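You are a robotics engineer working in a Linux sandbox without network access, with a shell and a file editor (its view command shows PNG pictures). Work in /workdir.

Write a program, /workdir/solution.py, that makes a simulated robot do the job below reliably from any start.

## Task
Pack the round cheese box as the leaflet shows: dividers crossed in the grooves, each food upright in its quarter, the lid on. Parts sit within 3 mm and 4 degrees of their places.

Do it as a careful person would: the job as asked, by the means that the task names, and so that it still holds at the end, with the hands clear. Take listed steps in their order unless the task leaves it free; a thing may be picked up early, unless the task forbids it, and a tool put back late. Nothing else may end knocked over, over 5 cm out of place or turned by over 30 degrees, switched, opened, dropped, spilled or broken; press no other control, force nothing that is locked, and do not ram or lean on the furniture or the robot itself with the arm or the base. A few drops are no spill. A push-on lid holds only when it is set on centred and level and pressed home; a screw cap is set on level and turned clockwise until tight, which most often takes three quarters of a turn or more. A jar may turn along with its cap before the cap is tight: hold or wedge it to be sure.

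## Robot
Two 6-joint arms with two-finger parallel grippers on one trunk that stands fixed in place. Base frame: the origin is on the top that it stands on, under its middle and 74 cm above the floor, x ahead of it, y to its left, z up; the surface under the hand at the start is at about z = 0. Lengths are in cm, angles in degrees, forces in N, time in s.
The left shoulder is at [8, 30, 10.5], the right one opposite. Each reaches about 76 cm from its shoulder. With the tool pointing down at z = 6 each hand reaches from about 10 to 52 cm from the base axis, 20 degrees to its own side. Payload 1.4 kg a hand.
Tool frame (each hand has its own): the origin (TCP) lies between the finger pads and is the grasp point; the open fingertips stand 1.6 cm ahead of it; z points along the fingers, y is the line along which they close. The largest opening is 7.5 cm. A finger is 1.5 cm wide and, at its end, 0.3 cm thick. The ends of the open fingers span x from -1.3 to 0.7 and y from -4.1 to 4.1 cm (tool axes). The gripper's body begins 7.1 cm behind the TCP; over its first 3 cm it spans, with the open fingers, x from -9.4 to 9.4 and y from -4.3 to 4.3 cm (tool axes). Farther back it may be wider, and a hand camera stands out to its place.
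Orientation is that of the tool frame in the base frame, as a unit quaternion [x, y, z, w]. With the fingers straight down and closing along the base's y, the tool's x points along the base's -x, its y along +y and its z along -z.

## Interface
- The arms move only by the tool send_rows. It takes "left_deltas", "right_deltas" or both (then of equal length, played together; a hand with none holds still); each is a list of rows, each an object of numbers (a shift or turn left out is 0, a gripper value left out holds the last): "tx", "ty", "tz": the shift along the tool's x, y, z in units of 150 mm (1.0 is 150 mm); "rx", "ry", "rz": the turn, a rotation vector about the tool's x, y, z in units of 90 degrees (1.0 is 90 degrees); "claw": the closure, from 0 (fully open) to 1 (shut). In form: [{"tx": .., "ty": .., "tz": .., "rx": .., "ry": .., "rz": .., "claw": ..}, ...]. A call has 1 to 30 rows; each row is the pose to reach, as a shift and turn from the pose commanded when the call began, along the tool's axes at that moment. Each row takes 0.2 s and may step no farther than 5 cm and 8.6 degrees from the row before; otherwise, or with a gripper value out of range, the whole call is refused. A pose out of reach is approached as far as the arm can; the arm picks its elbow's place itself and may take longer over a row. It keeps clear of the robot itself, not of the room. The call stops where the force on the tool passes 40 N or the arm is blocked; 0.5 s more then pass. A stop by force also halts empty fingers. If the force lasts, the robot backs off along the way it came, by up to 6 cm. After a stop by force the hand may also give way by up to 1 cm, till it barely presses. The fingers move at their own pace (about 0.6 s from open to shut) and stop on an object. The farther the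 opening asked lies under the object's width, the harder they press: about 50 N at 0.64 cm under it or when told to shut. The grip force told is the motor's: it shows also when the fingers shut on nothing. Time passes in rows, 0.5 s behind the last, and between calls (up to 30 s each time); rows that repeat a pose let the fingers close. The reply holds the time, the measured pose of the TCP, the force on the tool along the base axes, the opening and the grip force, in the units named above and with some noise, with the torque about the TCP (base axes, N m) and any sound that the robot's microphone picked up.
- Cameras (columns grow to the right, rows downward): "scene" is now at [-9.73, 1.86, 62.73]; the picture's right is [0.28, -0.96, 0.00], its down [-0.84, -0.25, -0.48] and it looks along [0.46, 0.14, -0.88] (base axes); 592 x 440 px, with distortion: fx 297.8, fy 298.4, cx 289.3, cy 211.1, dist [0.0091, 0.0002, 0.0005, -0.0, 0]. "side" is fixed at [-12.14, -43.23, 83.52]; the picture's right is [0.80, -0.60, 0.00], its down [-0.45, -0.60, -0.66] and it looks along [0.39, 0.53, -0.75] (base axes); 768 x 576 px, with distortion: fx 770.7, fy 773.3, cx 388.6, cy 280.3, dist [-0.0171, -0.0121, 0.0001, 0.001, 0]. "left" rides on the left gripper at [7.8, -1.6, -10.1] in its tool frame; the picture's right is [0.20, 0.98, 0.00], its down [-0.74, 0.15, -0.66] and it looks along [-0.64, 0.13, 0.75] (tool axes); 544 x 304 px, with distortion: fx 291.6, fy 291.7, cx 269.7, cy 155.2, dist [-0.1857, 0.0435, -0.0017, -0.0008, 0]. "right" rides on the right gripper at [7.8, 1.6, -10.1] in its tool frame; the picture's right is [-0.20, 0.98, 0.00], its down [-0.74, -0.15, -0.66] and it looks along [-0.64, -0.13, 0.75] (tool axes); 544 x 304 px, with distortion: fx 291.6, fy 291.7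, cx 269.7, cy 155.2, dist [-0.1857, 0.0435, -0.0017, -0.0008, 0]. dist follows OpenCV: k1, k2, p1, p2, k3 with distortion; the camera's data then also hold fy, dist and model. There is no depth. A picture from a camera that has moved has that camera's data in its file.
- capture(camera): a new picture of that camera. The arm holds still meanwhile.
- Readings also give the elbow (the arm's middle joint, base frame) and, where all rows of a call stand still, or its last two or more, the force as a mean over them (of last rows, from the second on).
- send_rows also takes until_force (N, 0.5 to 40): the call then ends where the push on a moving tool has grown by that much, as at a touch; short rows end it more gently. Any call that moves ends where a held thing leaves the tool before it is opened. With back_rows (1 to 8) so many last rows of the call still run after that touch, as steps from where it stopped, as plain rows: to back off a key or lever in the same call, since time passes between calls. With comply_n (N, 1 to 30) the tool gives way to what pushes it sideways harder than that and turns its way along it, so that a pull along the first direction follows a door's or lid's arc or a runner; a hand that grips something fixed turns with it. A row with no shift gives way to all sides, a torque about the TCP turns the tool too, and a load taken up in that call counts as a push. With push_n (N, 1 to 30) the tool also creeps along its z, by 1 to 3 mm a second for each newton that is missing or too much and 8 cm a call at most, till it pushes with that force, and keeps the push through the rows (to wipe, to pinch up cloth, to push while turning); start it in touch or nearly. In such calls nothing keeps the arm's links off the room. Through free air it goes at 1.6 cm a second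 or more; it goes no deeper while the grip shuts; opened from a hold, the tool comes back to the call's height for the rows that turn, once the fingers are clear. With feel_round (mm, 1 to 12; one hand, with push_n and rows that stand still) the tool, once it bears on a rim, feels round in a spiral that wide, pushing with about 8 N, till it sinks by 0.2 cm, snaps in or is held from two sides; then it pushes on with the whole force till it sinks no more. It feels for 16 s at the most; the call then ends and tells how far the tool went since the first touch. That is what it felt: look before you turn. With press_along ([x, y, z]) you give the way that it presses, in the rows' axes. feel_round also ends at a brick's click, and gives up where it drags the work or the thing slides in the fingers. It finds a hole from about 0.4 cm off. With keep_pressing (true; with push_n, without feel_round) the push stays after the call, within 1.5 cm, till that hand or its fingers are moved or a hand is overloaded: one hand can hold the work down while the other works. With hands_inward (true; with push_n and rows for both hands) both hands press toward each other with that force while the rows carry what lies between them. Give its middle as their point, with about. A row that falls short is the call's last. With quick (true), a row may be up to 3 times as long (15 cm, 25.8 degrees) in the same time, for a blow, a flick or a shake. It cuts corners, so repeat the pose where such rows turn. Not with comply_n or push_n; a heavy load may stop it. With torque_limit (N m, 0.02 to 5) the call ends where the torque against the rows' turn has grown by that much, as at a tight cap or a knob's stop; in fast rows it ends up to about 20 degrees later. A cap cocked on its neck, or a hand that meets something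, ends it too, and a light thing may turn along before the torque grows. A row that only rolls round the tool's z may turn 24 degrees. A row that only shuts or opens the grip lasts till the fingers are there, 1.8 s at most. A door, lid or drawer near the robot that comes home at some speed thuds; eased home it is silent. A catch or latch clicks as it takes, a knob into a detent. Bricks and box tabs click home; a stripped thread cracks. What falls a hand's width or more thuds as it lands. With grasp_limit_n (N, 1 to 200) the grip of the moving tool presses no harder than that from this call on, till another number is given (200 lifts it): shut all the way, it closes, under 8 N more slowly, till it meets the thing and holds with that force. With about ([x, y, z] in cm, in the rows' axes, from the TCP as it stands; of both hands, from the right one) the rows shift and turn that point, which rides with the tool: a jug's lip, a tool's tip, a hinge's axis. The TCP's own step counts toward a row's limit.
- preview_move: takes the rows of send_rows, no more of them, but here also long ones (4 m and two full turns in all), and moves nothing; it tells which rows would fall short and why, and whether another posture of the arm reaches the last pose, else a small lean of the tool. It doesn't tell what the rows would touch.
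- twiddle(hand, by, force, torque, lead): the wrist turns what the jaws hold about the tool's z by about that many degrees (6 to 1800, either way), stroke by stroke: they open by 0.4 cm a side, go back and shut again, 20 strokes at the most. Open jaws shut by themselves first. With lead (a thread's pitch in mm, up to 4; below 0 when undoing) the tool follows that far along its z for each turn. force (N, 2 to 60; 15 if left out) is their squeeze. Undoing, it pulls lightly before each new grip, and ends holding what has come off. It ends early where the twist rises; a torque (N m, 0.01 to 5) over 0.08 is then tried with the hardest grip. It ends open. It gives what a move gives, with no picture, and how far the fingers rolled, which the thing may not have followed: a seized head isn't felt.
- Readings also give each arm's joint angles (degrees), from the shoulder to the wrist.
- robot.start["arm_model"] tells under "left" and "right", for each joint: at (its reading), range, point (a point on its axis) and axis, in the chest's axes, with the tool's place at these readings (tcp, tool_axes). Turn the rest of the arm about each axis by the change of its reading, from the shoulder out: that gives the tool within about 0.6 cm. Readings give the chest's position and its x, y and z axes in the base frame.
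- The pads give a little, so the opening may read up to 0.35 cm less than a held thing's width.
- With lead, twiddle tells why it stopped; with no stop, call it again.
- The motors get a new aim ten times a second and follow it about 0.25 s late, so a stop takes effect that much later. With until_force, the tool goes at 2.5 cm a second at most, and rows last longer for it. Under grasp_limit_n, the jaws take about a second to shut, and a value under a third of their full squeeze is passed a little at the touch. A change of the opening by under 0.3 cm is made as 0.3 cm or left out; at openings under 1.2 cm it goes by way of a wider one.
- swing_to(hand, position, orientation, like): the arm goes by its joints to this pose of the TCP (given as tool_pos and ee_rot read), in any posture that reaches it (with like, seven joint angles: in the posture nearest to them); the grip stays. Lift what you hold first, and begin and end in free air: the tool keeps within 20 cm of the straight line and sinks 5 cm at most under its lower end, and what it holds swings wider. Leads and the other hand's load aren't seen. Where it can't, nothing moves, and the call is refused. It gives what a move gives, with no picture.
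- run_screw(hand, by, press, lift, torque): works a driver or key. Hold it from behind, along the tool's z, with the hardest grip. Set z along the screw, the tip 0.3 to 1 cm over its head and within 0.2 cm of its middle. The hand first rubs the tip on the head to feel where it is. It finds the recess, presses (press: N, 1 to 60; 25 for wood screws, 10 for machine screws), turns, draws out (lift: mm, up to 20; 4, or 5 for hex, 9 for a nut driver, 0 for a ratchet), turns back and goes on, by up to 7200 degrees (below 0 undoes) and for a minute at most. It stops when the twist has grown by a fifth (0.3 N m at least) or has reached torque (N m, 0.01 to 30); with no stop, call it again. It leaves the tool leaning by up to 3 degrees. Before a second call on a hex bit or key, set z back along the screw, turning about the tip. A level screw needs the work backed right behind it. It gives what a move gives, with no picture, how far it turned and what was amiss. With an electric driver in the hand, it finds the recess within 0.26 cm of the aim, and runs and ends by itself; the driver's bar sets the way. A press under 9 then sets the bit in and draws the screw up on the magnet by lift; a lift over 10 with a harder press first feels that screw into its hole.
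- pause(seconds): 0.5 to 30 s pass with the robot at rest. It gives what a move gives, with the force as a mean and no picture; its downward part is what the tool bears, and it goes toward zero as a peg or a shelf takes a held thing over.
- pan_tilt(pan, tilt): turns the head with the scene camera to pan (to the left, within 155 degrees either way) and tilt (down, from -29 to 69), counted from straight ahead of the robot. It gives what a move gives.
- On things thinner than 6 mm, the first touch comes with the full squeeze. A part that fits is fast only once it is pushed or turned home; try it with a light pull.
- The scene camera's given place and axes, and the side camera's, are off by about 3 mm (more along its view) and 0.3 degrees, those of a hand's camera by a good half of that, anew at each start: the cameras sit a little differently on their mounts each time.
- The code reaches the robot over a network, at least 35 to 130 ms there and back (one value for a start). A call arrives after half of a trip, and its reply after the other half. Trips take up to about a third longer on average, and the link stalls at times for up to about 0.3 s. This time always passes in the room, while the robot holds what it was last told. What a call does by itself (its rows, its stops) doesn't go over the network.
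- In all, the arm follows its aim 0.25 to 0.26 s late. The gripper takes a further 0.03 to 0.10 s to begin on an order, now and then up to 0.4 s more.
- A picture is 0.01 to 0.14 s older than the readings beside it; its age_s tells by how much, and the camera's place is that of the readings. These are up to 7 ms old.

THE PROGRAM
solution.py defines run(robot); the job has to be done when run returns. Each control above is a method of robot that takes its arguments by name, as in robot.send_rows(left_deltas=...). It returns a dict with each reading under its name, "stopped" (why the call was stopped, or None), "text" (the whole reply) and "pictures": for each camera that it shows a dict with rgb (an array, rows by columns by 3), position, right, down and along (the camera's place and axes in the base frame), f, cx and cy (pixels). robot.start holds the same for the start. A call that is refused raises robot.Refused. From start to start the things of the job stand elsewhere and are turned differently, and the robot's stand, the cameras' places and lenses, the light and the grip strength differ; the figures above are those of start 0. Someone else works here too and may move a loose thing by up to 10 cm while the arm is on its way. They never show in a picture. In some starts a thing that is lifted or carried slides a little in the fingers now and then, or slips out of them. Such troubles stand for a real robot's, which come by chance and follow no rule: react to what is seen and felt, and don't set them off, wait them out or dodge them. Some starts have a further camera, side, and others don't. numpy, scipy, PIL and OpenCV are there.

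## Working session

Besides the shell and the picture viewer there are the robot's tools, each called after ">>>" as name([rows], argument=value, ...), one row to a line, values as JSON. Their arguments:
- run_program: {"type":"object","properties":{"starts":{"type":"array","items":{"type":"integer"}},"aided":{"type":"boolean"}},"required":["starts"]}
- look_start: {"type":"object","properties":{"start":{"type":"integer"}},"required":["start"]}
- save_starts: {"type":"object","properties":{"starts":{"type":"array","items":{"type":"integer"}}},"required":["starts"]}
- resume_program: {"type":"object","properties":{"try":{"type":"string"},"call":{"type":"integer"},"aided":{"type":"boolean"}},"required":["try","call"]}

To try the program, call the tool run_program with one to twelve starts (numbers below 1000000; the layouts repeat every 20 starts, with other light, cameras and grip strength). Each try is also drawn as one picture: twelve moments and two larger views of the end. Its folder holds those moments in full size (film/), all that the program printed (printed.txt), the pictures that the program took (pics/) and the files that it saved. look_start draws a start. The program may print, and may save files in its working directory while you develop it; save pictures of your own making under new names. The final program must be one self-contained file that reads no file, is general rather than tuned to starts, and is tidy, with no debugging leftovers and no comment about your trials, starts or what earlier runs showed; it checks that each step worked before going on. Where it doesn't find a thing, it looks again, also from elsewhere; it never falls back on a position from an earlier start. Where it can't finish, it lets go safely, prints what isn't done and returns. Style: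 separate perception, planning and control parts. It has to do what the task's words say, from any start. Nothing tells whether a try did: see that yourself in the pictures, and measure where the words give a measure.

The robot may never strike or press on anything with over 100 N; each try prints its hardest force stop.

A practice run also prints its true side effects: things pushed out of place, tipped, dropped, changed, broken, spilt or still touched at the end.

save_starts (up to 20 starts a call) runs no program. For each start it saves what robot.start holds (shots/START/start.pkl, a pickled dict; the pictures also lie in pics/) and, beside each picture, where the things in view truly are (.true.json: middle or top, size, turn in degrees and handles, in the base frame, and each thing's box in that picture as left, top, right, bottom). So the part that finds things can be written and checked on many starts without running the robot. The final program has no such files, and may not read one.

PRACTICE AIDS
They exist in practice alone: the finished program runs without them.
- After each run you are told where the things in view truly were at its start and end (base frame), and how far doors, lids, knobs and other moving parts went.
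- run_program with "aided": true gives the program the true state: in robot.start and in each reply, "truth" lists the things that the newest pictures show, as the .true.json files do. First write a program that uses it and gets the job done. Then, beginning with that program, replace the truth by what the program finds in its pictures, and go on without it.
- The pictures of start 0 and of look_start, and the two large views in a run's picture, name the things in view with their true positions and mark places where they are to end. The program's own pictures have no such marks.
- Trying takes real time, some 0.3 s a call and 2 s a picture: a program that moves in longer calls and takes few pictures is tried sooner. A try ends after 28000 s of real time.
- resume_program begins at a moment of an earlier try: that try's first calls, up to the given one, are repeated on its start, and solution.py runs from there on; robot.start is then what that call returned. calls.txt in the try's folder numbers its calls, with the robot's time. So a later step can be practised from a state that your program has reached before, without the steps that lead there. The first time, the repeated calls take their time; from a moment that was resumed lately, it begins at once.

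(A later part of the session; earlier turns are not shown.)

```bash
cd /workdir; cat src/p3_planning.py src/p4_control.py
```

```text
# ======================================================================================
# Planning
# ======================================================================================

HEADROOM = 1.4     # of a hand over the things
SAG = 1.4          # by which what it carries may slide down
JOINT_MARGIN = 4
STEEPEST_GRIP = 55  # from the vertical
STAND_OFF = 7  # from which one hand comes in to take a part from the other
LET_GO = 1.4   # by which that other then opens
DRAG = 2.0     # how far a divider is pulled when it lies too close to something

Grasp = namedtuple("Grasp", "hand grip turn kind score")  # kind is the Grips that grip is one of


def other_hand(hand):
    return HANDS[hand == HANDS[0]]


def mast_distance(points):
    """The head's mast stands at the origin and leans back."""
    return np.minimum(drum_distance(points, 7.0, 0, 11),
                      drum_distance(points + np.multiply.outer(points[..., 2], 0.1 * X), 4.0, 0, 70))


def lowest(thing, T):
    return apply(T, thing.hull())[..., 2].min()


def blend(count):
    """Fractions of a move, easing in and out; the largest step is about 1.5 / count."""
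    s = np.arange(1, count + 1) / count
    return s * s * (3 - 2 * s)


def straight(start, end, step):
    """Poses along a straight line, no more than step apart."""
    move = untwist(invert(start) @ end)
    count = int(1.5 * max(np.linalg.norm(move[:3]) / step, np.linalg.norm(move[3:]) / 4)) + 1
    return start @ twist(np.outer(blend(count), move))


class Planner:
    """Chooses poses and routes for the hands, from the belief."""

    def __init__(self, belief):
        self.belief, self.linkages = belief, belief.linkages
        self.random = np.random.default_rng(0)
        self.variety = 0.0  # how freely it departs from the best choice, which may have failed before

    def rest_pose(self, hand):
        """Out of the other arm's way and of the head's view, without swinging out to the right."""
        yaw, reach, height, pitch = (108, 40, 15, 20) if hand == "left" else (0, 24, 30, 50)
        return tool_pose(self.linkages[hand].base + reach * level(yaw) + height * Z, yaw, pitch)

    def nearest_hand(self, point):
        return min(HANDS, key=lambda hand: np.linalg.norm(point - self.linkages[hand].base))

    def free_height(self, laden=False):
        """The height above which nothing is in the way."""
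        belief = self.belief
        tops = [apply(belief.place(thing), thing.hull())[:, 2].max() for thing in belief.things()
                if isinstance(thing, Part) and belief.carrier[thing] not in HANDS]
        return max([Box.height, *tops]) + HEADROOM + SAG * laden

    def distance(self, points, ignore=()):
        return np.minimum.reduce([self.belief.distance(points, ignore), mast_distance(points),
                                  *(tray.distance(points) for tray in self.belief.trays)])

    def arm_gap(self, hand, T, other_pose, fingers=finger_edges(MAX_OPENING)[::9]):
        return ball_gap(*self.linkages[hand].balls(T, fingers),
                        *self.linkages[other_hand(hand)].balls(other_pose, fingers))

    def clearance(self, hand, T, opening, ignore=()):
        """The least gap from the arm, its foot left out, to the things that it doesn't hold."""
        centres, radii = self.linkages[hand].balls(T, finger_edges(opening))
        return (self.distance(centres[..., 1:, :], [*ignore, self.belief.load(hand)]) - radii[1:]).min(-1)

    def freedom(self, hand, T):
        """Positive where the arm can take the true pose T; 1 or more where it can with ease."""
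        linkage, reading = self.linkages[hand], self.belief.reading_for(hand, T, rounds=1)
        return np.minimum((linkage.slack(reading) - JOINT_MARGIN) / 12, linkage.self_gap(reading) / 2)

    def strain(self, hand, T):
        """How far the wrist is turned from straight, where the arm is known best."""
        angles = self.linkages[hand].solve(T)[0]
        return np.abs(angles[..., 5]) / 300 + np.abs(angles[..., 4]) / 100

    def opening(self, hand, T, part, width):
        """How wide to open round the part at the tool pose T, sharing the room with its surroundings."""
        plays = np.linspace(*part.play, 8)
        room = [min(play / 2, self.clearance(hand, T, width + play, [part]) + 0.05) for play in plays]
        return width + plays[np.argmax(room)]

    def rate(self, hand, part, place, grips, width):
        """How well the hand can grip or release the part at the place, in each of its turns; -inf if not."""
        T = place @ part.turns() @ grips[..., None, :, :]
        lifted = raised(T, Box.height + HEADROOM + SAG - lowest(part, place))
        freedom = np.minimum(self.freedom(hand, T), self.freedom(hand, lifted))
        score = np.full(freedom.shape, -np.inf)
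        able = (freedom > 0) & (-T[..., 2, 2] > np.cos(np.radians(STEEPEST_GRIP)))
        if able.any():
            T = T[able]
            gap = self.clearance(hand, T, width + part.play[0], [part])
            apart = self.arm_gap(hand, T, self.rest_pose(other_hand(hand)))
            rating = (2 * np.minimum(gap / 0.5, 1) + 0.5 * np.minimum(gap, 1.5) + np.minimum(freedom[able], 1)
                      - self.strain(hand, T) + self.variety * self.random.random(len(T)))
            score[able] = np.where((gap > -0.1) & (apart > 2.5), rating, -np.inf)
        return score

    def best_grasp(self, part, start, kinds, onward):
        """The best grip of these kinds with either hand, or None; onward(hand) rates what is to follow."""
        options = []
        for hand, grips in product(HANDS, kinds):
            pick = self.rate(hand, part, start, grips.poses, grips.width)
            scores = grips.merits + pick.max(1) + onward(hand)
            k = scores.argmax()
            if np.isfinite(scores[k]):
                turn = part.turns()[pick[k].argmax()]
                options.append(Grasp(hand, grips.poses[k], turn, grips, scores[k]))
        return max(options, default=None, key=lambda grasp: grasp.score)

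    def grasp(self, part, start, goal):
        """The best way to take the part from the start to the goal with one grip, or None."""
        grips = part.grips()
        return self.best_grasp(part, start, [grips],
                               lambda hand: self.rate(hand, part, goal, grips.poses, grips.width).max(1))

    def rescue(self, part, goal):
        """The best way to pick the part up at all, or None; rather with the hand that is far from the goal."""
        start, last = self.belief.place(part), self.nearest_hand(goal[:3, 3])
        kinds = [part.grips(), *(part.rescue_grips() if tilt_of(start) > 30 else ())]
        return self.best_grasp(part, start, kinds, lambda hand: 1.5 * (hand != last))

    def drag(self, divider):
        """How to touch a lying divider, or None, and which way to pull it for more room and easier reach."""
        start, ways = self.belief.place(divider), DRAG * spokes(24)
        hulls = apply(start, divider.hull()) + ways[:, None]
        hulls[..., 2] = np.maximum(hulls[..., 2], 0.8)
        room = np.minimum(self.distance(hulls, [divider]), 1)
        reach = np.min([np.linalg.norm(hulls.mean(1) - self.linkages[hand].base, axis=1) for hand in HANDS], 0)
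        scores = room.min(1) + room.mean(1) - np.abs(reach - 30) / 10 + self.variety * self.random.random(len(ways)) / 4
        return self.best_grasp(divider, start, [divider.touches()], lambda hand: 0), ways[scores.argmax()]

    def turn_for(self, part, goal):
        """The best of its equal turns in which to bring the held part to the goal, or None."""
        hand = self.belief.carrier[part]
        scores = self.rate(hand, part, goal, self.belief.relative(hand, part), self.belief.opening[hand])
        return part.turns()[scores.argmax()] if np.isfinite(scores.max()) else None

    def relay(self, part, goal, origin, spots):
        """Where to stand the held part for another grip to take it on: where it came from, or on a spot; or None."""
        ring = spots[:, None] + 2 * Z + np.vstack([spokes(12) * (part.radius + 1), spokes(6) * part.radius / 2])
        spots = spots[self.distance(ring, [part]).min(1) > 1.5]
        reach = np.max([np.linalg.norm(spots - self.linkages[hand].base, axis=1) for hand in HANDS], 0)
        places = list(pose(p=spots[np.argsort(reach)][:40:5]))
        if tilt_of(origin) < 1 and origin[2, 3] < Box.floor:
            places.insert(0, origin)
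        return next((place for place in places
                     if self.turn_for(part, place) is not None and self.grasp(part, place, goal)), None)

    def hand_gap(self, hand, T, opening):
        """How far the hand keeps from the other one, shut or letting go, when it is at T in that one's tool frame."""
        other = other_hand(hand)
        gaps = [ball_gap(*self.linkages[hand].housing(T), *self.linkages[other].housing(np.eye(4))) - 2]
        for span in self.belief.opening[other] + np.array([0, LET_GO]):
            gaps += [finger_distance(apply(T, finger_edges(opening)), span).min(-1),
                     finger_distance(apply(invert(T), finger_edges(span)), opening).min(-1)]
        return np.minimum.reduce(gaps)

    def offers(self, hand):
        """Some poses in which the hand can hold its load out between the arms."""
        x, y, z, yaw, pitch, roll = self.random.uniform((20, -12, 11, -90, -20, -70), (42, 12, 22, 90, 70, 70), (5000, 6)).T
        spot = np.c_[x, y, z]
        T = tool_pose(spot, heading(spot - self.linkages[hand].base) + yaw, pitch, roll)
        T = T[np.minimum(self.freedom(hand, T), self.freedom(hand, T @ pose(p=-STAND_OFF * Z))) > 0.6]
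        load = self.belief.load(hand)
        low = apply(T @ self.belief.relative(load, hand), load.hull())[..., 2].min(-1)
        return T[(low > self.free_height(laden=True)) & (self.clearance(hand, T, MAX_OPENING) > 2.5)]

    def meeting(self, part, goal):
        """Where to hold out the part, and the grasp with which the other hand takes it on towards the goal."""
        giver, grips, turns = self.belief.carrier[part], part.grips(), part.turns()
        taker, offers = other_hand(giver), self.offers(giver)
        onward = np.maximum(self.rate(taker, part, goal, grips.poses, grips.width).max(1), -5)
        takes = self.belief.relative(part, giver) @ turns @ grips.poses[:, None]
        gap = self.hand_gap(taker, takes, grips.width + part.play[1])
        scores = (grips.merits + onward)[:, None] + 2 * np.minimum(gap, 1.2) + 0.2 * self.random.random(gap.shape)
        for k, turn in np.argwhere(gap > 0.3)[np.argsort(-scores[gap > 0.3])][:20]:
            T = offers @ takes[k, turn]
            ease = np.minimum(self.freedom(taker, T), self.freedom(taker, T @ pose(p=-STAND_OFF * Z)))
            able = (ease > 0.6) & (np.abs(tool_angles(T)[1]) < 72)
            T, offer, ease = T[able], offers[able], ease[able]
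            apart = np.minimum(self.arm_gap(taker, T, offer, np.zeros((0, 3))), self.clearance(taker, T, MAX_OPENING))
            rating = (np.minimum(ease, 1.5) + np.minimum(apart, 4) / 2 - T[:, 2, 3] / 15
                      - self.strain(taker, T) - self.strain(giver, offer))
            if (apart > 2.2).any():
                grasp = Grasp(taker, grips.poses[k], turns[turn], grips, scores[k, turn])
                return offer[np.where(apart > 2.2, rating, -np.inf).argmax()], grasp
        raise Setback(f"the {part.name} can't be brought to its place")

    def viewpoint(self, hand, target, distance, turn, pitch):
        """A tool pose whose camera sees the target beside the fingers, as near to the wish as may be; or None.

        turn is the wished heading of the view, counted from that of the target from the arm's base.
        The other hand is left room to come down.
        """
        linkage = self.linkages[hand]
        yaw = heading(target - linkage.base) + turn
        yaws, pitches, distances = grid(yaw + np.arange(-100.0, 101, 10), pitch + np.arange(-15.0, 21, 5),
                                        distance * np.array([0.9, 1, 1.12, 1.25, 1.4]))
        T = tool_pose((0, 0, 0), yaws, pitches)
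        camera = T @ linkage.mount
        T[:, :3, 3] = target - camera[:, :3, 3] - distances[:, None] * (camera[:, :3, :3] @ unit(Z - 0.24 * Y))
        cost = (np.abs(yaws - yaw) / 40 + np.abs(pitches - pitch) / 20 + 4 * np.abs(distances / distance - 1)
                + self.variety * self.random.random(len(T)))
        able = (self.freedom(hand, T) > 0.4) & (T[:, 2, 3] > self.free_height() + TIP[2])
        T, cost = T[able], cost[able]
        links, sizes = linkage.links(T)
        share = np.linspace(0.1, 1, 7)
        sight = (T @ linkage.mount)[:, None, :3, 3] * (1 - share[:, None]) + np.outer(share, target)
        other_poses = raised(self.belief.tool(other_hand(hand)), np.array([[0], [-4], [-8]]))
        able = ((self.clearance(hand, T, MAX_OPENING) > 1.5) & (self.arm_gap(hand, T, other_poses).min(0) > 3.5)
                & (ball_gap(sight, share * distance / 4, links[:, Linkage.UPPER_ARM], sizes[Linkage.UPPER_ARM]) > 0))
        return T[able][cost[able].argmin()] if able.any() else None

    def shortfall(self, hand, readings):
        """By how much a path keeps less room than it should; near its ends, it only has to gain room."""
        belief, linkage, load = self.belief, self.linkages[hand], self.belief.load(hand)
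        T = belief.tool(hand, reading=readings)
        margins = [self.clearance(hand, T, belief.opening[hand]) - 1.2,
                   self.arm_gap(hand, T, belief.tool(other_hand(hand))) - 3,
                   (linkage.slack(readings) - JOINT_MARGIN) / 3, 2 * (linkage.self_gap(readings) - 0.5)]
        if load:
            hull = apply(T @ belief.relative(load, hand), load.hull())
            margins.append(self.distance(hull, [load]).min(-1) - 1.2 - SAG)
        gain = 0.1 * np.r_[0, np.linalg.norm(np.diff(T[:, :3, 3], axis=0), axis=1).cumsum()]
        return sum((np.minimum(np.minimum(m[0] + gain, m[-1] + gain[-1] - gain), 0) - m).max().clip(0) for m in margins)

    def route(self, hand, start, end, step):
        """Poses to command from the start to the end: the joints turn evenly, with the least detour that is clear."""
        linkage, samples = self.linkages[hand], np.linspace(0, 1, 31)
        turns = linkage.solve(end)[0] - linkage.solve(start)[0]
        halfway = linkage.turned(start, turns / 2)
        sizes = np.r_[0, np.geomspace(1.5, 16, 60)][:, None]
        shifts = sizes * unit(self.random.standard_normal((len(sizes), 3)) + 1.5 * Z)
        detours = linkage.solve(pose(p=shifts) @ halfway)[0] - linkage.solve(halfway)[0]

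        def path(s, detour):
            return linkage.turned(start, np.outer(s, turns) + np.outer(np.sin(np.pi * s), detour))

        least, best = 1.3, None
        for detour in detours:
            short = self.shortfall(hand, path(samples, detour))
            if short < least - 0.1:
                least, best = short, detour
            if least < 0.15:
                break
        if best is None:
            raise NoRoute(f"there is no clear route for the {hand} hand")
        T = path(samples, best)
        moves = np.linalg.norm(untwist(invert(T[:-1]) @ T[1:]).reshape(-1, 2, 3), axis=-1)
        return path(blend(int(1.5 * len(moves) * (moves / (step, 7)).max()) + 2), best)


# ======================================================================================
# Control
# ======================================================================================

class Arm:
    """Moves one hand to true poses, by way of the belief's calibration."""

    STIFFNESS = 6    # N per cm
    LEAST_FELT = 16  # N; the joints' friction hides smaller forces
    MOST_LAG = 1.0   # degrees by which a joint trails its command in free air

    def __init__(self, robot, belief, planner, hand):
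        self.robot, self.belief, self.planner, self.hand = robot, belief, planner, hand
        self.linkage = belief.linkages[hand]
        self.aim = belief.reading[hand]  # the pose last commanded
        self.trim = np.zeros(6)          # by how much the joints have trailed their command, beyond friction
        self.span = 0.0                  # the width of what it last closed on

    @property
    def pose(self):
        return self.belief.tool(self.hand)

    @property
    def opening(self):
        return self.belief.opening[self.hand]

    def joints(self, T=None):
        return self.linkage.solve(self.belief.reading[self.hand] if T is None else T)[0]

    def send(self, aims, opening=None, **options):
        """Command up to 30 poses; any stop but that at an awaited touch is a setback."""
        rows = [dict(zip(("tx", "ty", "tz", "rx", "ry", "rz"), move.tolist()))
                for move in untwist(invert(self.aim) @ aims) / (15, 15, 15, 90, 90, 90)]
        if opening is not None:
            rows[0]["claw"] = float(np.clip(1 - opening / MAX_OPENING, 0, 1))
        try:
            reply = self.robot.send_rows(**{self.hand + "_deltas": rows}, **options)
        except self.robot.Refused as refusal:
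            raise Setback(f"a move of the {self.hand} hand was refused: {refusal}") from None
        for hand in HANDS:
            self.belief.note_reading(hand, read_tool(reply, hand))
            self.belief.opening[hand] = reply[hand + "_grip_width"]
        reading, stopped = self.belief.reading[self.hand], reply["stopped"]
        if stopped and "as much as was asked" in stopped:
            move = untwist(invert(self.aim) @ aims[-1])
            progress = dot((invert(self.aim) @ reading)[:3, 3], unit(move[:3])) + 0.3
            self.aim = self.aim @ twist(move * progress / np.linalg.norm(move[:3]))
            return
        if stopped or "out of reach" in reply["text"]:
            self.aim = reading
            raise Setback(f"the {self.hand} hand was stopped: {stopped or 'out of reach'}")
        self.aim = aims[-1]

    @staticmethod
    def drag(turns):
        """By how much friction keeps the joints behind their command after these turns."""
        return 0.25 * np.tanh(turns / 0.4)

    def aim_for(self, target):
        reading = self.belief.reading_for(self.hand, target)
        return self.linkage.turned(reading, self.trim + self.drag(self.joints(reading) - self.joints()))

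    def follow(self, aims, **options):
        """Move through free air; what the arm then trails beyond its friction is made up for from now on."""
        before = self.joints()
        for part in np.array_split(np.concatenate([aims, aims[-1:]]), len(aims) // 30 + 1):
            self.send(part, **options)
        lag = self.joints(self.aim) - self.joints() - self.drag(self.joints() - before)
        self.trim = np.clip(0.7 * self.trim + 0.3 * lag, -1.5, 1.5)

    def catch_up(self):
        """After a stop the robot's command is only roughly known; in free air the readings tell it again."""
        lag = self.joints(self.aim) - self.joints()
        self.aim = self.linkage.turned(self.aim, np.clip(lag, -self.MOST_LAG, self.MOST_LAG) - lag)
        self.trim = np.clip(self.trim, -self.MOST_LAG, self.MOST_LAG)

    def travel(self, target, **options):
        """Go a long way, round whatever is in between."""
        step = 2.6 if self.belief.load(self.hand) else 3.8
        self.follow(self.planner.route(self.hand, self.aim, self.aim_for(target), step), **options)
        self.catch_up()

    def slide(self, target, step=1.5, **options):
        """Go in a straight line."""
        self.follow(straight(self.aim, self.aim_for(target), step), **options)

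    def miss(self, target):
        """How far it is from the target, in one figure; height matters less."""
        shift, turn = self.pose[:3, 3] - target[:3, 3], untwist(invert(self.pose) @ target)[3:]
        return max(np.linalg.norm(shift * (1, 1, 0.4)), np.linalg.norm(turn) / 8)

    def settle(self, target, tolerance):
        """Work the arm against its friction until it is at the target."""
        trim = self.trim
        for _ in range(7):
            if self.miss(target) < tolerance:
                return
            self.slide(target, 1.0)
        self.trim = trim

    def push(self, target, force):
        """Go straight to the target and so far below it that the soft arm bears on it with this force."""
        aim = self.aim_for(raised(target, -force / self.STIFFNESS))
        self.send(straight(self.aim, aim, 0.5)[:30], until_force=max(force, self.LEAST_FELT))

    def stroke(self, shift):
        """Move along what it bears on."""
        self.send(straight(self.aim, pose(p=shift) @ self.aim, 0.4))

    def rise(self, height):
        if height > 0.3:
            self.slide(raised(self.pose, height))
            self.catch_up()

    def back_off(self):
        """Open a little, and draw back along the fingers."""
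        self.open(self.opening + LET_GO)
        self.slide(self.pose @ pose(p=-STAND_OFF * Z))

    def open(self, opening):
        self.send(np.array([self.aim] * 2), opening)

    def close(self, width, force):
        self.span = width
        self.send(np.array([self.aim] * 7), 0, grasp_limit_n=force)
        for _ in range(3):
            before = self.opening
            self.send(self.aim[None])
            if abs(self.opening - before) < 0.06:
                break

    def holds(self):
        return max(self.span - 0.6, 0.15) < self.opening < self.span + 0.3
```

```bash
cd /workdir; cat src/p0_geometry.py; sed -n 1,330p src/p1_models.py
```

```text
"""Pack the round cheese box: two crossed dividers, four foods, then the lid.

The file has these parts:
  geometry    poses and rotations
  models      the shapes of the arms and of the things
  perception  edge fits in the pictures, fused into one belief about things and arm errors
  planning    grips, viewpoints and routes that are in reach and clear of everything
  control     moving one arm and its fingers
  job         the steps of the leaflet, each checked, and recovery from setbacks

Lengths are in cm, angles in degrees, forces in N. Poses are 4 x 4 matrices, or stacks of them.
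"""
from collections import namedtuple
from contextlib import contextmanager, suppress
from copy import copy
from itertools import product

import cv2
import numpy as np
from scipy.spatial.transform import Rotation

HANDS = ("left", "right")


class Setback(Exception):
    """A step did not work out; the job looks around again and retries."""


class NoRoute(Setback):
    """A move was not begun, since something is in the way."""


# ======================================================================================
# Geometry
# ======================================================================================

X, Y, Z = np.eye(3)


def unit(v):
    return v / (np.linalg.norm(v, axis=-1, keepdims=True) + 1e-12)


def dot(a, b):
    return (a * b).sum(-1)


def wrap(angle, period=360):
    return (angle + period / 2) % period - period / 2


def heading(v):
    return np.degrees(np.arctan2(v[..., 1], v[..., 0]))


def level(angle):
    """The level unit vector with this heading."""
    a = np.radians(angle)
    return np.stack([np.cos(a), np.sin(a), np.zeros_like(a)], -1)


def rotation(vector):
    vector = np.asarray(vector, float)
    matrices = Rotation.from_rotvec(vector.reshape(-1, 3), degrees=True).as_matrix()
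    return matrices.reshape(vector.shape[:-1] + (3, 3))


def about(axis, angle):
    return rotation(np.multiply.outer(angle, axis))


def pose(R=np.eye(3), p=(0, 0, 0)):
    R, p = np.asarray(R, float), np.asarray(p, float)
    T = np.zeros(np.broadcast_shapes(R.shape[:-2], p.shape[:-1]) + (4, 4))
    T[..., :3, :3], T[..., :3, 3], T[..., 3, 3] = R, p, 1
    return T


def invert(T):
    R = np.swapaxes(T[..., :3, :3], -1, -2)
    return pose(R, -dot(R, T[..., None, :3, 3]))


def apply(T, points):
    return points @ np.swapaxes(T[..., :3, :3], -1, -2) + T[..., None, :3, 3]


def twist(x):
    """The pose given by a shift and a rotation vector."""
    return pose(rotation(x[..., 3:]), x[..., :3])


def untwist(T):
    turn = Rotation.from_matrix(T[..., :3, :3].reshape(-1, 3, 3)).as_rotvec(degrees=True)
    return np.concatenate([T[..., :3, 3], turn.reshape(T.shape[:-2] + (3,))], -1)


def raised(T, height):
    return pose(p=np.multiply.outer(height, Z)) @ T


def tilt_of(T):
    return np.degrees(np.arccos(np.clip(T[2, 2], -1, 1)))


def grid(*axes):
    """All combinations of the values, as one array per axis."""
    return [a.ravel() for a in np.meshgrid(*axes, indexing="ij")]


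FINGERS_DOWN = np.diag([-1.0, 1.0, -1.0])


def tool_pose(p, yaw, pitch, roll=0.0):
    """The hand's camera looks towards yaw; a positive pitch points the fingers that way too."""
    return pose(about(Z, yaw) @ about(-Y, pitch) @ about(X, roll) @ FINGERS_DOWN, p)


def tool_angles(T):
    R = T[..., :3, :3] @ FINGERS_DOWN
    return (heading(R[..., 0]), np.degrees(np.arcsin(R[..., 2, 0])),
            np.degrees(np.arctan2(R[..., 2, 1], R[..., 2, 2])))


def read_tool(reply, hand):
    return pose(Rotation.from_quat(reply[hand + "_ee_rot"]).as_matrix(), reply[hand + "_tool_pos"])


def read_camera(picture):
    axes = np.array([picture["right"], picture["down"], picture["along"]]).T
    return pose(Rotation.from_matrix(axes).as_matrix(), picture["position"])


# ======================================================================================
# Models: the arms
# ======================================================================================

MAX_OPENING = 7.5
TIP = 1.6 * Z
# Cross sections of a finger in the tool frame: z, x of its back, x of its front, thickness.
FINGER = np.array([(1.6, 0.6, -0.5, 0.3), (-0.9, 0.75, -3.1, 0.8), (-3.0, 0.85, -5.8, 1.6),
                   (-5.5, 0.85, -9.0, 2.3), (-9.0, 0.85, -9.0, 2.3)])
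PALM = np.array([(x, y, z) for x in (0.7, -3, -6, -9.5) for y in (-3.7, 0, 3.7) for z in (-7, -9.5)])


def ball_gap(centres, radii, other_centres, other_radii):
    gaps = np.linalg.norm(centres[..., :, None, :] - other_centres[..., None, :, :], axis=-1)
    return (gaps - radii[:, None] - other_radii).min((-1, -2))


def finger_section(z):
    return (np.interp(z, FINGER[::-1, 0], FINGER[::-1, k]) for k in (1, 2, 3))


def finger_corners(z, opening):
    """Corners of both fingers' cross sections at the heights z, indexed [finger, height, corner]."""
    back, front, thick = finger_section(z)
    return np.array([[(x, side * (opening / 2 + y), z) for x in (back, front) for y in (0 * z, thick)]
                     for side in (-1, 1)]).transpose(0, 3, 1, 2)


def finger_edges(opening):
    return finger_corners(np.r_[np.arange(1.6, -4, -0.25), -4.5, -5.5], opening).reshape(-1, 3)


def finger_distance(points, opening):
    """Signed distance from the fingers, of points in the tool frame."""
    x, y, z = np.moveaxis(points, -1, 0)
    back, front, thick = finger_section(z)
    out = np.abs(y) - opening / 2
    return np.maximum.reduce([x - back, 0.7 * (front - x), -out, out - thick, z - TIP[2]])


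class Linkage:
    """Closed-form kinematics of one arm: a turning base, three pitch joints, a side and a roll joint."""

    MIN_BEND, MAX_SIDE = 22, 68  # these keep it away from its singular postures
    UPPER_ARM = slice(0, 6)  # of the chain of links

    def __init__(self, start, hand):
        model, used = start["arm_model"][hand], [0, 1, 3, 4, 5, 6]
        points = np.array(model["point"])[used] + start["chest position"]
        axes = np.array(model["axis"])[used]
        tool = pose(np.array(model["tool_axes"]).T, np.add(model["tcp"], start["chest position"]))
        wrist = points[5] + axes[5] * dot(points[4] - points[5], axes[5])
        self.wrist = apply(invert(tool), wrist[None])[0]
        self.base = points[0] * (1, 1, 0)
        self.shoulder = np.linalg.norm((points[1] - points[0])[:2]), points[1, 2]
        self.lengths = np.linalg.norm(np.diff([*points[1:4], wrist], axis=0), axis=1)
        zero = self.solve(tool)[0] - np.array(model["at"])[used]
        self.limits = np.array(model["range"])[used] + zero[:, None]
        self.limits[0] = -120, 120
        self.limits[2, 0] = self.MIN_BEND
        self.limits[4] = -self.MAX_SIDE, self.MAX_SIDE
        self.mount = invert(read_tool(start, hand)) @ read_camera(start["pictures"][hand])

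    def solve(self, T):
        """Joint angles, a point on each joint's axis, and the axes, for the tool pose T."""
        upper, fore, short = self.lengths
        wrist = T[..., :3, :3] @ self.wrist + T[..., :3, 3]
        out = unit((wrist - self.base) * (1, 1, 0))
        across, fingers = np.cross(Z, out), T[..., :3, 2]
        down = unit(fingers - across * dot(fingers, across)[..., None])
        side_axis = np.cross(down, across)
        shoulder = self.base + out * self.shoulder[0] + Z * self.shoulder[1]
        knuckle = wrist - short * down
        span = np.linalg.norm(knuckle - shoulder, axis=-1)
        bend = np.arccos(np.clip((span ** 2 - upper ** 2 - fore ** 2) / (2 * upper * fore), -1, 1))
        lean = (np.arctan2(dot(knuckle - shoulder, out), (knuckle - shoulder)[..., 2])
                - np.arctan2(fore * np.sin(bend), upper + fore * np.cos(bend)))
        elbow = shoulder + upper * (out * np.sin(lean)[..., None] + Z * np.cos(lean)[..., None])
        dip = np.pi - np.arctan2(dot(down, out), -down[..., 2])
        angles = np.stack([np.arctan2(out[..., 1], out[..., 0]), lean, bend, dip - lean - bend,
                           np.arcsin(dot(fingers, across)),
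                           np.arctan2(dot(side_axis, T[..., :3, 1]), -dot(side_axis, T[..., :3, 0]))], -1)
        points = np.stack(np.broadcast_arrays(self.base, shoulder, elbow, knuckle, wrist, wrist), -2)
        axes = np.stack(np.broadcast_arrays(Z, across, across, across, side_axis, fingers), -2)
        return np.degrees(angles), points, axes

    def slack(self, T):
        """Degrees left to the nearest joint limit; negative when T is out of reach."""
        angles = self.solve(T)[0]
        return np.minimum(angles - self.limits[:, 0], self.limits[:, 1] - angles).min(-1)

    def turned(self, T, angles):
        """The tool pose T after each joint has turned by its angle."""
        _, points, axes = self.solve(T)
        for joint in range(5, -1, -1):
            R = rotation(axes[..., joint, :] * angles[..., joint, None])
            T = pose(R, points[..., joint, :] - dot(R, points[..., None, joint, :])) @ T
        return T

    def gravity(self, T):
        """Rough torque (N m) of the arm's weight about each joint."""
        _, points, axes = self.solve(T)
        _, shoulder, elbow, knuckle = np.moveaxis(points, -2, 0)[:4]
        hand = T[..., :3, :3] @ (self.wrist + 4.6 * Z) + T[..., :3, 3]
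        loads = [((shoulder + elbow) / 2, 0.8, 1), (elbow, 0.5, 1), ((elbow + knuckle) / 2, 0.6, 2),
                 (knuckle, 0.4, 2), (hand, 0.9, 5)]
        return sum(dot(axes, np.cross(centre[..., None, :] - points, -0.0981 * mass * Z)) * (np.arange(6) <= joint)
                   for centre, mass, joint in loads)

    def links(self, T):
        """Centres and radii of a chain of balls that covers the arm up to its wrist and the motor beside that."""
        _, points, axes = self.solve(T)
        chain = [(points[..., 0, :] + 6 * Z, 5.5)]
        for a, b, count, radius in ((1, 2, 5, 4.8), (2, 3, 5, 4.5), (3, 4, 2, 4.0)):
            chain += [(points[..., a, :] + (points[..., b, :] - points[..., a, :]) * k / count, radius)
                      for k in range(count)]
        chain += [(points[..., 4, :] + out * axes[..., 4, :], 4.0) for out in (0, 7)]
        return np.stack([c for c, _ in chain], -2), np.array([r for _, r in chain])

    def housing(self, T):
        """Balls that cover the hand's motor, its camera and its palm."""
        camera = self.mount[:3, 3]
        centres = np.vstack([self.wrist + 5.5 * Z, camera * (0.4, 0.5, 1.1), camera, PALM])
        return apply(T, centres), np.r_[3.5, 2.0, 2.3, np.full(len(PALM), 0.8)]

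    def self_gap(self, T):
        """From the hand to its own shoulder and upper arm; the robot won't go where this is negative."""
        (centres, radii), (hand, sizes) = self.links(T), self.housing(T)
        return ball_gap(hand, sizes + 0.4 * (sizes > 1), centres[..., self.UPPER_ARM, :], radii[self.UPPER_ARM])

    def balls(self, T, fingers=np.zeros((0, 3))):
        """The links and the housing, and these points on the fingers."""
        centres, radii = zip(self.links(T), self.housing(T), (apply(T, fingers), np.zeros(len(fingers))))
        return np.concatenate(centres, -2), np.concatenate(radii)


# ======================================================================================
# Models: the things
# ======================================================================================
# A thing's frame has its origin under its middle, z up. Colours are "tones": the logarithms of
# brightness, of red over green and of green over blue, less those of the wooden table.
# An edge is a row of: point, tangent, a direction across it, and the way the tone changes in
# that direction (zero if it may change in any way).
# A patch is a row of: point, tone, tolerance.

ANY, BRIGHTER, GREENER, YELLOWER = np.array([(0, 0, 0), (1, 0, 0), (-0.45, -0.89, 0), (0.5, 0.4, 0.77)])
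WOOD = (0.0, 0.0, 0.0, 0.4, 0.06, 0.09)
TRAY_FLOOR = 0.4


def edges_along(points, tangents, across, change):
    return np.hstack(np.broadcast_arrays(points, tangents, np.array(across, float), change))


def line_edges(a, b, count, across, change):
    a, b = np.array(a, float), np.array(b, float)
    return edges_along(a + np.outer((np.arange(count) + 0.5) / count, b - a), unit(b - a), across, change)


def spokes(count):
    return level(np.linspace(0, 360, 2 * count, endpoint=False)[1::2])


def ring_edges(out, radius, z, across, change):
    return edges_along(out * radius + z * Z, np.cross(Z, out), across, change)


def facing(out, eye, radius):
    """The spokes on the side of a cylinder that the eye sees squarely."""
    return out[out @ eye > radius + 0.2 * np.hypot(*eye[:2])]


def drum_edges(eye, radius, low, high, fillet, count=40, top=True, foot=True):
    """The outline of a cylinder round z with rounded rims."""
    out, rows = spokes(count), []
    far = out @ eye < radius
    for z, way, wanted in ((high - fillet, Z, top), (low + fillet, -Z, foot)):
        if wanted:
            arc = out[far == (way @ (eye - z * Z) > 0)]
            core, tangent = arc * (radius - fillet) + z * Z, np.cross(Z, arc)
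            normal = unit(np.cross(tangent, eye - core))
            normal *= np.sign(dot(normal, arc + way))[:, None]
            rows.append(edges_along(core + fillet * normal, tangent, normal, ANY))
    distance = np.hypot(*eye[:2])
    if distance > radius + 1:
        for side in level(heading(eye) + np.array([-1, 1]) * np.degrees(np.arccos(radius / distance))):
            rows.append(line_edges(side * radius + (low + fillet) * Z, side * radius + (high - fillet) * Z,
                                   max(2, round(2 * (high - low))), side, ANY))
    return np.vstack(rows)


def patches_at(points, colour):
    return np.hstack([points, np.tile(colour, (len(points), 1))])


def block_distance(points, centre, half):
    gap = np.abs(points - centre) - half
    return np.linalg.norm(np.maximum(gap, 0), axis=-1) + np.minimum(gap.max(-1), 0)


def drum_distance(points, radius, low, high, bore=None):
    r = np.hypot(points[..., 0], points[..., 1])
    radial = r - radius if bore is None else np.maximum(r - radius, bore - r)
    axial = np.maximum(low - points[..., 2], points[..., 2] - high)
    return np.hypot(np.maximum(radial, 0), np.maximum(axial, 0)) + np.minimum(np.maximum(radial, axial), 0)


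def tips_at(points, yaw, pitch, roll=0.0):
    """Tool poses with the fingertips at the points."""
    return tool_pose(points, yaw, pitch, roll) @ pose(p=-TIP)


# A way to rest: the thing's pose over a spot on the ground, and the turns about the vertical that
# are worth trying, as seen from a camera.
Posture = namedtuple("Posture", "pose yaws")


class Thing:
    """A shape that can be found in pictures and kept clear of."""

    name = ""
    radius = height = 0.0
    symmetry = 0  # the least turn about z that leaves it unchanged; 0 for a round thing

    def postures(self):
        """The upright one comes first."""
        yaws = {0: [0.0], 180: np.arange(-84.0, 90, 6), 360: np.arange(-44.0, 45, 4)}[self.symmetry]
        return [Posture(np.eye(4), yaws)]

    def edges(self, eye):
        """The edges that show from the eye, which is given in the thing's frame."""
        raise NotImplementedError

    def patches(self, eye):
        """Spots of known colour that show from the eye."""
        raise NotImplementedError

    def distance(self, points):
        """Signed distance from the thing's surface."""
        return drum_distance(points, self.radius, 0, self.height)

    def hull(self):
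        """Points round its underside and its top."""
        return np.vstack([spokes(16) * self.radius + z * Z for z in (0, self.height)])

    def middle(self, T):
        return T[..., :3, 3] + self.height / 2 * T[..., :3, 2]

    def wobble(self):
        """Shifts and turns about its middle that each move its outline by about 1 cm."""
        arms = np.cross(np.eye(3)[:, None], self.hull() - self.height / 2 * Z)
        return np.r_[1, 1, 1, np.degrees(0.9 / np.linalg.norm(arms, axis=-1).max(1))]


class Box(Thing):
    name, radius, height = "box", 8.7, 5.6
    bore, floor, rib_radius, rib_top = 8.33, 0.5, 7.54, 4.8
    band = (-0.8, -0.38, -0.04, 0.5, 0.22, 0.18)

    def __init__(self):
        self.grooves_known = False
        self.filled = set()  # headings of the pairs of grooves that hold a divider

    def shows_inside(self, eye, edges):
        points = edges[:, :3]
        at_rim = points + (eye - points) * ((self.height - points[:, 2]) / (eye[2] - points[:, 2]))[:, None]
        return edges[np.hypot(at_rim[:, 0], at_rim[:, 1]) < self.bore - 0.2]

    def groove_edges(self, eye):
        """The ribs beside the empty grooves, and the tops of the dividers in the others."""
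        rows = [np.zeros((0, 12))]
        for yaw in (0, 90, 180, 270):
            out = level(yaw)
            for side in (np.cross(Z, out), np.cross(out, Z)):
                if yaw % 180 in self.filled:
                    top = side * Divider.width / 2 + (self.floor + Divider.height) * Z
                    rows.append(line_edges(top + 0.8 * out, top + 7.4 * out, 14, -side,
                                           BRIGHTER if side @ eye > 1 else ANY))
                elif out @ eye < 5.5:
                    for offset, across in ((0.264, side), (0.70, -side)):
                        foot = out * self.rib_radius + side * offset
                        rows.append(line_edges(foot + Z, foot + 4.1 * Z, 12, across, BRIGHTER))
        return self.shows_inside(eye, np.vstack(rows))

    def edges(self, eye):
        out = spokes(120)
        far, near, floor = out[out @ eye < 6], out[out @ eye > 11], out[::2][out[::2] @ eye < 5]
        rows = [ring_edges(far, self.bore, self.height, far, BRIGHTER),
                ring_edges(out, self.radius, self.height, out, ANY),
                ring_edges(near, 8.75, 1.226, Z, GREENER), ring_edges(near, 8.75, 3.309, -Z, GREENER),
                self.shows_inside(eye, ring_edges(floor, self.bore, 0.42, -floor, BRIGHTER))]
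        return np.vstack(rows + [self.groove_edges(eye)] * self.grooves_known)

    def patches(self, eye):
        return np.vstack([patches_at(facing(spokes(24), eye, 8.75) * 8.75 + 2.27 * Z, self.band),
                          patches_at(spokes(12) * 8.52 + self.height * Z, (0.1, 0, 0, 0.5, 0.08, 0.12))])

    def distance(self, points):
        ribs = np.stack([np.abs(points[..., :2]).max(-1), np.abs(points[..., :2]).min(-1), points[..., 2]], -1)
        return np.minimum.reduce([drum_distance(points, self.radius, 0, self.height, self.bore),
                                  drum_distance(points, self.radius, 0, self.floor),
                                  block_distance(ribs, (8.0, 0, 2.4), (0.45, 0.7, 2.4))])


class Leaflet(Thing):
    """The leaflet's foot runs along x, and it leans back towards y."""

    name, radius, height, symmetry = "leaflet", 21.0, 26.5, 360
    slope = about(-X, 29)
    paper = (0.2, -0.1, -0.18, 0.25, 0.04, 0.05)

    def edges(self, eye):
        up, half = self.slope[:, 2], self.radius * X
        return np.vstack([line_edges(0.4 * up - half, 0.4 * up + half, 40, up, (0.4, -0.45, -0.8))]
                         + [line_edges(s * half + up, s * half + 12 * up, 12, s * X, ANY) for s in (-1, 1)])

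    def patches(self, eye):
        row = np.outer(np.linspace(-19.5, 19.5, 10), X)
        return np.vstack([patches_at(row + 2.2 * self.slope[:, 2], self.paper),
                          patches_at(row[::3] - 1.5 * Y, WOOD),
                          patches_at(np.outer((-23, 23), X) + Y, WOOD)])

    def distance(self, points):
        return block_distance(points @ self.slope, (0, 5, 15), (self.radius, 5, 16))


class Tray:
    """A flat rectangle with a rim, round these points of the table."""

    rim_height = 1.2
```

```bash
cd /workdir; sed -n 330,560p src/p1_models.py
```

```text
    rim_height = 1.2

    def __init__(self, points):
        centre, size, yaw = cv2.minAreaRect(points.astype(np.float32))
        self.frame, self.half = invert(pose(about(Z, yaw), (*centre, 0))), np.array(size) / 2

    def inset(self, points):
        """How far within its outline the points are."""
        return (self.half - np.abs(apply(self.frame, points)[..., :2])).min(-1)

    def distance(self, points):
        """From its rim."""
        return np.maximum(np.abs(self.inset(points)) - 0.5, points[..., 2] - self.rim_height)


# Tool poses in a part's frame to choose from, how well each holds it, its width there, the force to use,
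# and by how many degrees it may sway about the tool's x.
Grips = namedtuple("Grips", "poses merits width squeeze sway", defaults=[0.25])


class Part(Thing):
    """A thing to be packed."""

    play = (1.2, 2.0)  # by how much the open fingers are wider than it: at least, and where there is room
    seat = None        # its pose in the packed box, whose x points right and y away from the robot
    tolerance = None   # from that pose: sideways, in height and in degrees

    def grips(self):
        """The grips by which it can be packed."""
        raise NotImplementedError

    def rescue_grips(self):
        """Further kinds of grips, by which it can be picked up when it has fallen over."""
        return []

    def turns(self):
        """Turns about z that leave it unchanged."""
        return pose(about(Z, np.arange(0.0, 360, self.symmetry or 7.5)))


class Divider(Part):
    radius, height, width, chamfer, symmetry = 8.2, 4.4, 0.4, 0.3, 180
    entry, tolerance = Box.rib_top, (0.5, 0.25, 2.0)
    colour = (-0.5, 0.1, 0.09, 0.55, 0.07, 0.1)

    def __init__(self, name, notch_up, yaw):
        self.name, self.notch_up, self.yaw = name, notch_up, yaw
        self.seat = pose(about(Z, yaw), Box.floor * Z)

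    def postures(self):
        return super().postures() + [  # flat on the ground, and on the blocks of its tray
            Posture(pose(about(X, 90), (0, self.height / 2, z)), np.arange(-84.0, 90, 6))
            for z in (self.width / 2, 1.8)]

    def edges(self, eye):
        near, top = np.sign(eye[1]) * 0.2 * Y, self.height * Z
        low, high = (2.4, 4.1) if self.notch_up else (0.3, 2.0)
        rows = [line_edges(near + (x, 0, low), near + (x, 0, high), 5, X, ANY)
                for x in (-0.27, 0.27) if abs(eye[1]) > abs(eye[0])]
        for out in (X, -X):
            inner, outer = 0.8 * out, 7.8 * out
            rim = top + (-near if eye[2] > self.height else near)
            rows.append(line_edges(rim + inner, rim + outer, 18, Z, ANY))
            if eye[2] - self.height > abs(eye[1]):
                rows.append(line_edges(top + near + inner, top + near + outer, 18, -near, BRIGHTER))
            if abs(eye[1]) > 1:
                foot = -near if eye[2] < 0 else near
                rows.append(line_edges(foot + inner, foot + outer, 18, -Z, ANY))
            end = self.radius * out + (-near if out @ eye > self.radius else near)
            rows.append(line_edges(end + 0.4 * Z, end + 4.0 * Z, 12, out, ANY))
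            rows += self.corner_edges(eye, out)
        return np.vstack(rows)

    def corner_edges(self, eye, out):
        """The short edges across the chamfered corners of one end, which show from nearby and edge-on."""
        end, c = self.radius * out, self.chamfer
        corners = (end - c * out, end + c * Z, end + (self.height - c) * Z, end - c * out + self.height * Z)
        faces = unit(np.array([-Z, out - Z, out, out + Z, Z]))
        return [line_edges(corner - 0.12 * Y, corner + 0.12 * Y, 4, out + Z, ANY) for k, corner in enumerate(corners)
                if (faces[k:k + 2] @ unit(eye - corner)).max() > 0.3
                and abs(unit(eye - corner)[1]) < 0.5 and np.linalg.norm(eye - corner) < 18]

    def patches(self, eye):
        """On its face; seen edge-on, that mirrors its surroundings, and then on its upper edge."""
        x, z = grid((-7.4, -5, -2.5, 2.5, 5, 7.4), (1.2, 3.2))
        if abs(unit(eye)[1]) < 0.2:
            z = 0 * x + self.height * (eye[2] > 0)
        return patches_at(np.c_[x, 0 * x, z], self.colour)

    def distance(self, points):
        return block_distance(points, (0, 0, self.height / 2), (self.radius, self.width / 2, self.height / 2))

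    def hull(self):
        return np.stack(grid(np.linspace(-self.radius, self.radius, 17), (-0.2, 0.2), (0, self.height)), -1)

    def grips(self):
        offset, depth, pitch = grid((-4, -3.2, -2.6, 2.6, 3.2, 4), (1.5, 2.1), np.arange(-10.0, 41, 5))
        merits = -np.abs(pitch - 18) / 60 - np.abs(offset) / 5 + 0.1 * (offset > 0) + depth
        return Grips(tips_at(np.c_[offset, 0 * offset, self.height - depth], 0, pitch), merits, self.width, 40)

    def on_face(self, poses):
        """Into its own frame, from one that lies on either of its faces with x along it and z up."""
        flat = pose(about(X, -90), self.height / 2 * Z)
        return flat @ np.concatenate([poses, pose(about(Z, 180)) @ poses])

    def rescue_grips(self):
        """By its lower edge, or from one long edge to the other."""
        upright = self.grips()
        offset, pitch, skew = grid((-1.6, 1.6), np.arange(-10.0, 41, 10), np.arange(-24.0, 25, 8))
        across = pose(about(X, skew)) @ tips_at(np.outer(offset, X), 0, pitch)
        across[:, :3, 3] += across[:, :3, 2] * (0.25 + np.abs(skew) / 26)[:, None]
        merits = -np.abs(pitch - 5) / 40 - np.abs(skew) / 16
        return [upright._replace(poses=pose(about(X, 180), self.height * Z) @ upright.poses),
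                Grips(self.on_face(across), np.tile(merits, 2), self.height, 12, 5)]

    def touches(self):
        """Both fingertips on a face, a little apart."""
        offset, pitch = grid((-1.2, -0.6, 0, 0.6, 1.2), np.arange(-10.0, 51, 10))
        poses = tips_at(np.outer(offset, Y) + self.width * Z, 90, pitch)
        return Grips(self.on_face(poses), np.tile(-np.abs(offset) / 2 - np.abs(pitch) / 60, 2), 4, 0)


class Food(Part):
    """A round food; rings are its printed edges: radius, height and the change of tone upwards."""

    play, tolerance = (0.45, 1.6), (0.25, 0.3, 3.0)

    def __init__(self, name, quarter, radius, height, fillet, squeeze, top, side, rings=()):
        self.name, self.radius, self.height, self.fillet = name, radius, height, fillet
        self.top, self.side, self.rings = top, side, rings
        self.squeeze = squeeze
        self.seat = pose(p=(3.25 * quarter[0], 3.25 * quarter[1], Box.floor))

    def silhouette(self, eye):
        return drum_edges(eye, self.radius, 0, self.height, self.fillet)

    def postures(self):
        lying = pose(about(Y, 90), (-self.height / 2, 0, self.radius))
        return super().postures() + [Posture(lying, np.arange(0.0, 360, 22.5))]

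    def edges(self, eye):
        near = facing(spokes(40), eye, self.radius)
        return np.vstack([self.silhouette(eye)]
                         + [ring_edges(near, r, z, Z, change) for r, z, change in self.rings])

    def patches(self, eye):
        z, colour = self.side
        top = spokes(8 if eye[2] > self.height + 2 else 0) * (self.radius - 0.7) + self.height * Z
        return np.vstack([patches_at(top, self.top),
                          patches_at(facing(spokes(12), eye, self.radius) * self.radius + z * Z, colour)])

    def grips(self):
        shift, depth, pitch = grid((-0.4, 0.0, 0.4, 0.8), (1.3, 1.7), np.arange(10.0, 41, 5))
        merits = -np.abs(pitch - 20) / 100 - np.abs(shift) / 4 + depth / 4
        poses = tips_at(np.c_[shift, 0 * shift, self.height - depth], 0, pitch)
        return Grips(poses, merits, 2 * self.radius, self.squeeze)

    def rescue_grips(self):
        """Across its middle, from the side or from below, which leaves its top free."""
        pitch = np.arange(120.0, 286, 5)
        poses = tips_at(self.height / 2 * Z, 0, pitch) @ pose(p=0.8 * Z)
        return [Grips(poses, -np.abs(pitch - 210) / 200, 2 * self.radius, self.squeeze)]


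class Jar(Food):
    cap_radius, cap_foot = 2.03, 3.33

    def postures(self):
        return super().postures() + [Posture(pose(about(X, 180), self.height * Z), [0.0])]

    def silhouette(self, eye):
        return np.vstack([drum_edges(eye, self.cap_radius, self.cap_foot, self.height, 0.05, foot=False),
                          drum_edges(eye, self.radius, 0, 3.2, 0.2, top=False)])


class Lid(Part):
    name, radius, height = "lid", 9.14, 4.0
    entry, tolerance = Box.height, (0.7, 0.18, 1.5)
    top, knob_foot, knob_radius = 1.62, 2.5, 1.27
    seat = pose(p=4.5 * Z)

    def edges(self, eye):
        out = spokes(100)
        near = facing(out, eye, self.radius)
        return np.vstack([drum_edges(eye, self.knob_radius, self.knob_foot, self.height, 0.25, count=24),
                          ring_edges(out, self.radius, self.top, out, ANY),
                          ring_edges(near, self.radius, 0, Z, ANY),
                          ring_edges(out, 7.29, self.top, out, GREENER),
                          ring_edges(out, 7.64, self.top, -out, GREENER)])

    def patches(self, eye):
        return np.vstack([patches_at(spokes(4) * 0.6 + self.height * Z, (-0.7, 0.12, -0.1, 0.45, 0.1, 0.12)),
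                          patches_at(spokes(8) * 8.4 + self.top * Z, (0.2, -0.01, 0.03, 0.35, 0.06, 0.09))])

    def distance(self, points):
        return np.minimum(drum_distance(points, self.radius, 0, self.top),
                          drum_distance(points, self.knob_radius, 0, self.height))

    def hull(self):
        return np.vstack([spokes(24) * self.radius, spokes(24) * self.radius + self.top * Z,
                          spokes(8) * self.knob_radius + self.height * Z])

    def grips(self):
        pitch = np.arange(5.0, 36, 5)
        return Grips(tips_at((self.top + 0.5) * Z, 0, pitch), -np.abs(pitch - 18) / 60, 2 * self.knob_radius, 40)


def leaflet_steps():
    """The parts in the order in which the leaflet packs them, each with its seat."""
    red, white = (-0.6, 0.7, -0.22, 0.6, 0.3, 0.12), (0.25, -0.11, -0.17, 0.45, 0.05, 0.07)
    return [
        Divider("divider with its notch up", True, 0),
        Divider("divider with its notch down", False, 90),
        Food("cheddar", (1, 1), 2.28, 3.72, 0.28, 6, red, (2.0, red)),
        Food("crackers", (-1, 1), 2.155, 4.05, 0.05, 6,
             (0.12, 0.08, 0.18, 0.35, 0.06, 0.08), (2.0, (-0.7, -0.6, -0.6, 0.6, 0.3, 0.25)),
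             [(2.15, 1.15, -YELLOWER), (2.15, 2.85, YELLOWER), (2.13, 4.03, BRIGHTER)]),
        Food("goat cheese", (-1, -1), 2.1, 3.5, 0.15, 5,
             white, (2.4, (-0.1, -0.08, -0.14, 0.45, 0.06, 0.08)), [(2.06, 3.46, BRIGHTER)]),
        Jar("jar", (1, -1), 2.09, 4.27, 0.05, 7,
            (-0.2, 0.1, 0.58, 0.7, 0.12, 0.25), (1.5, (-0.3, -0.07, -0.12, 0.6, 0.08, 0.12)),
            [(2.09, 0.67, BRIGHTER), (2.09, 2.28, -BRIGHTER), (2.03, 3.33, YELLOWER)]),
        Lid(),
    ]
```

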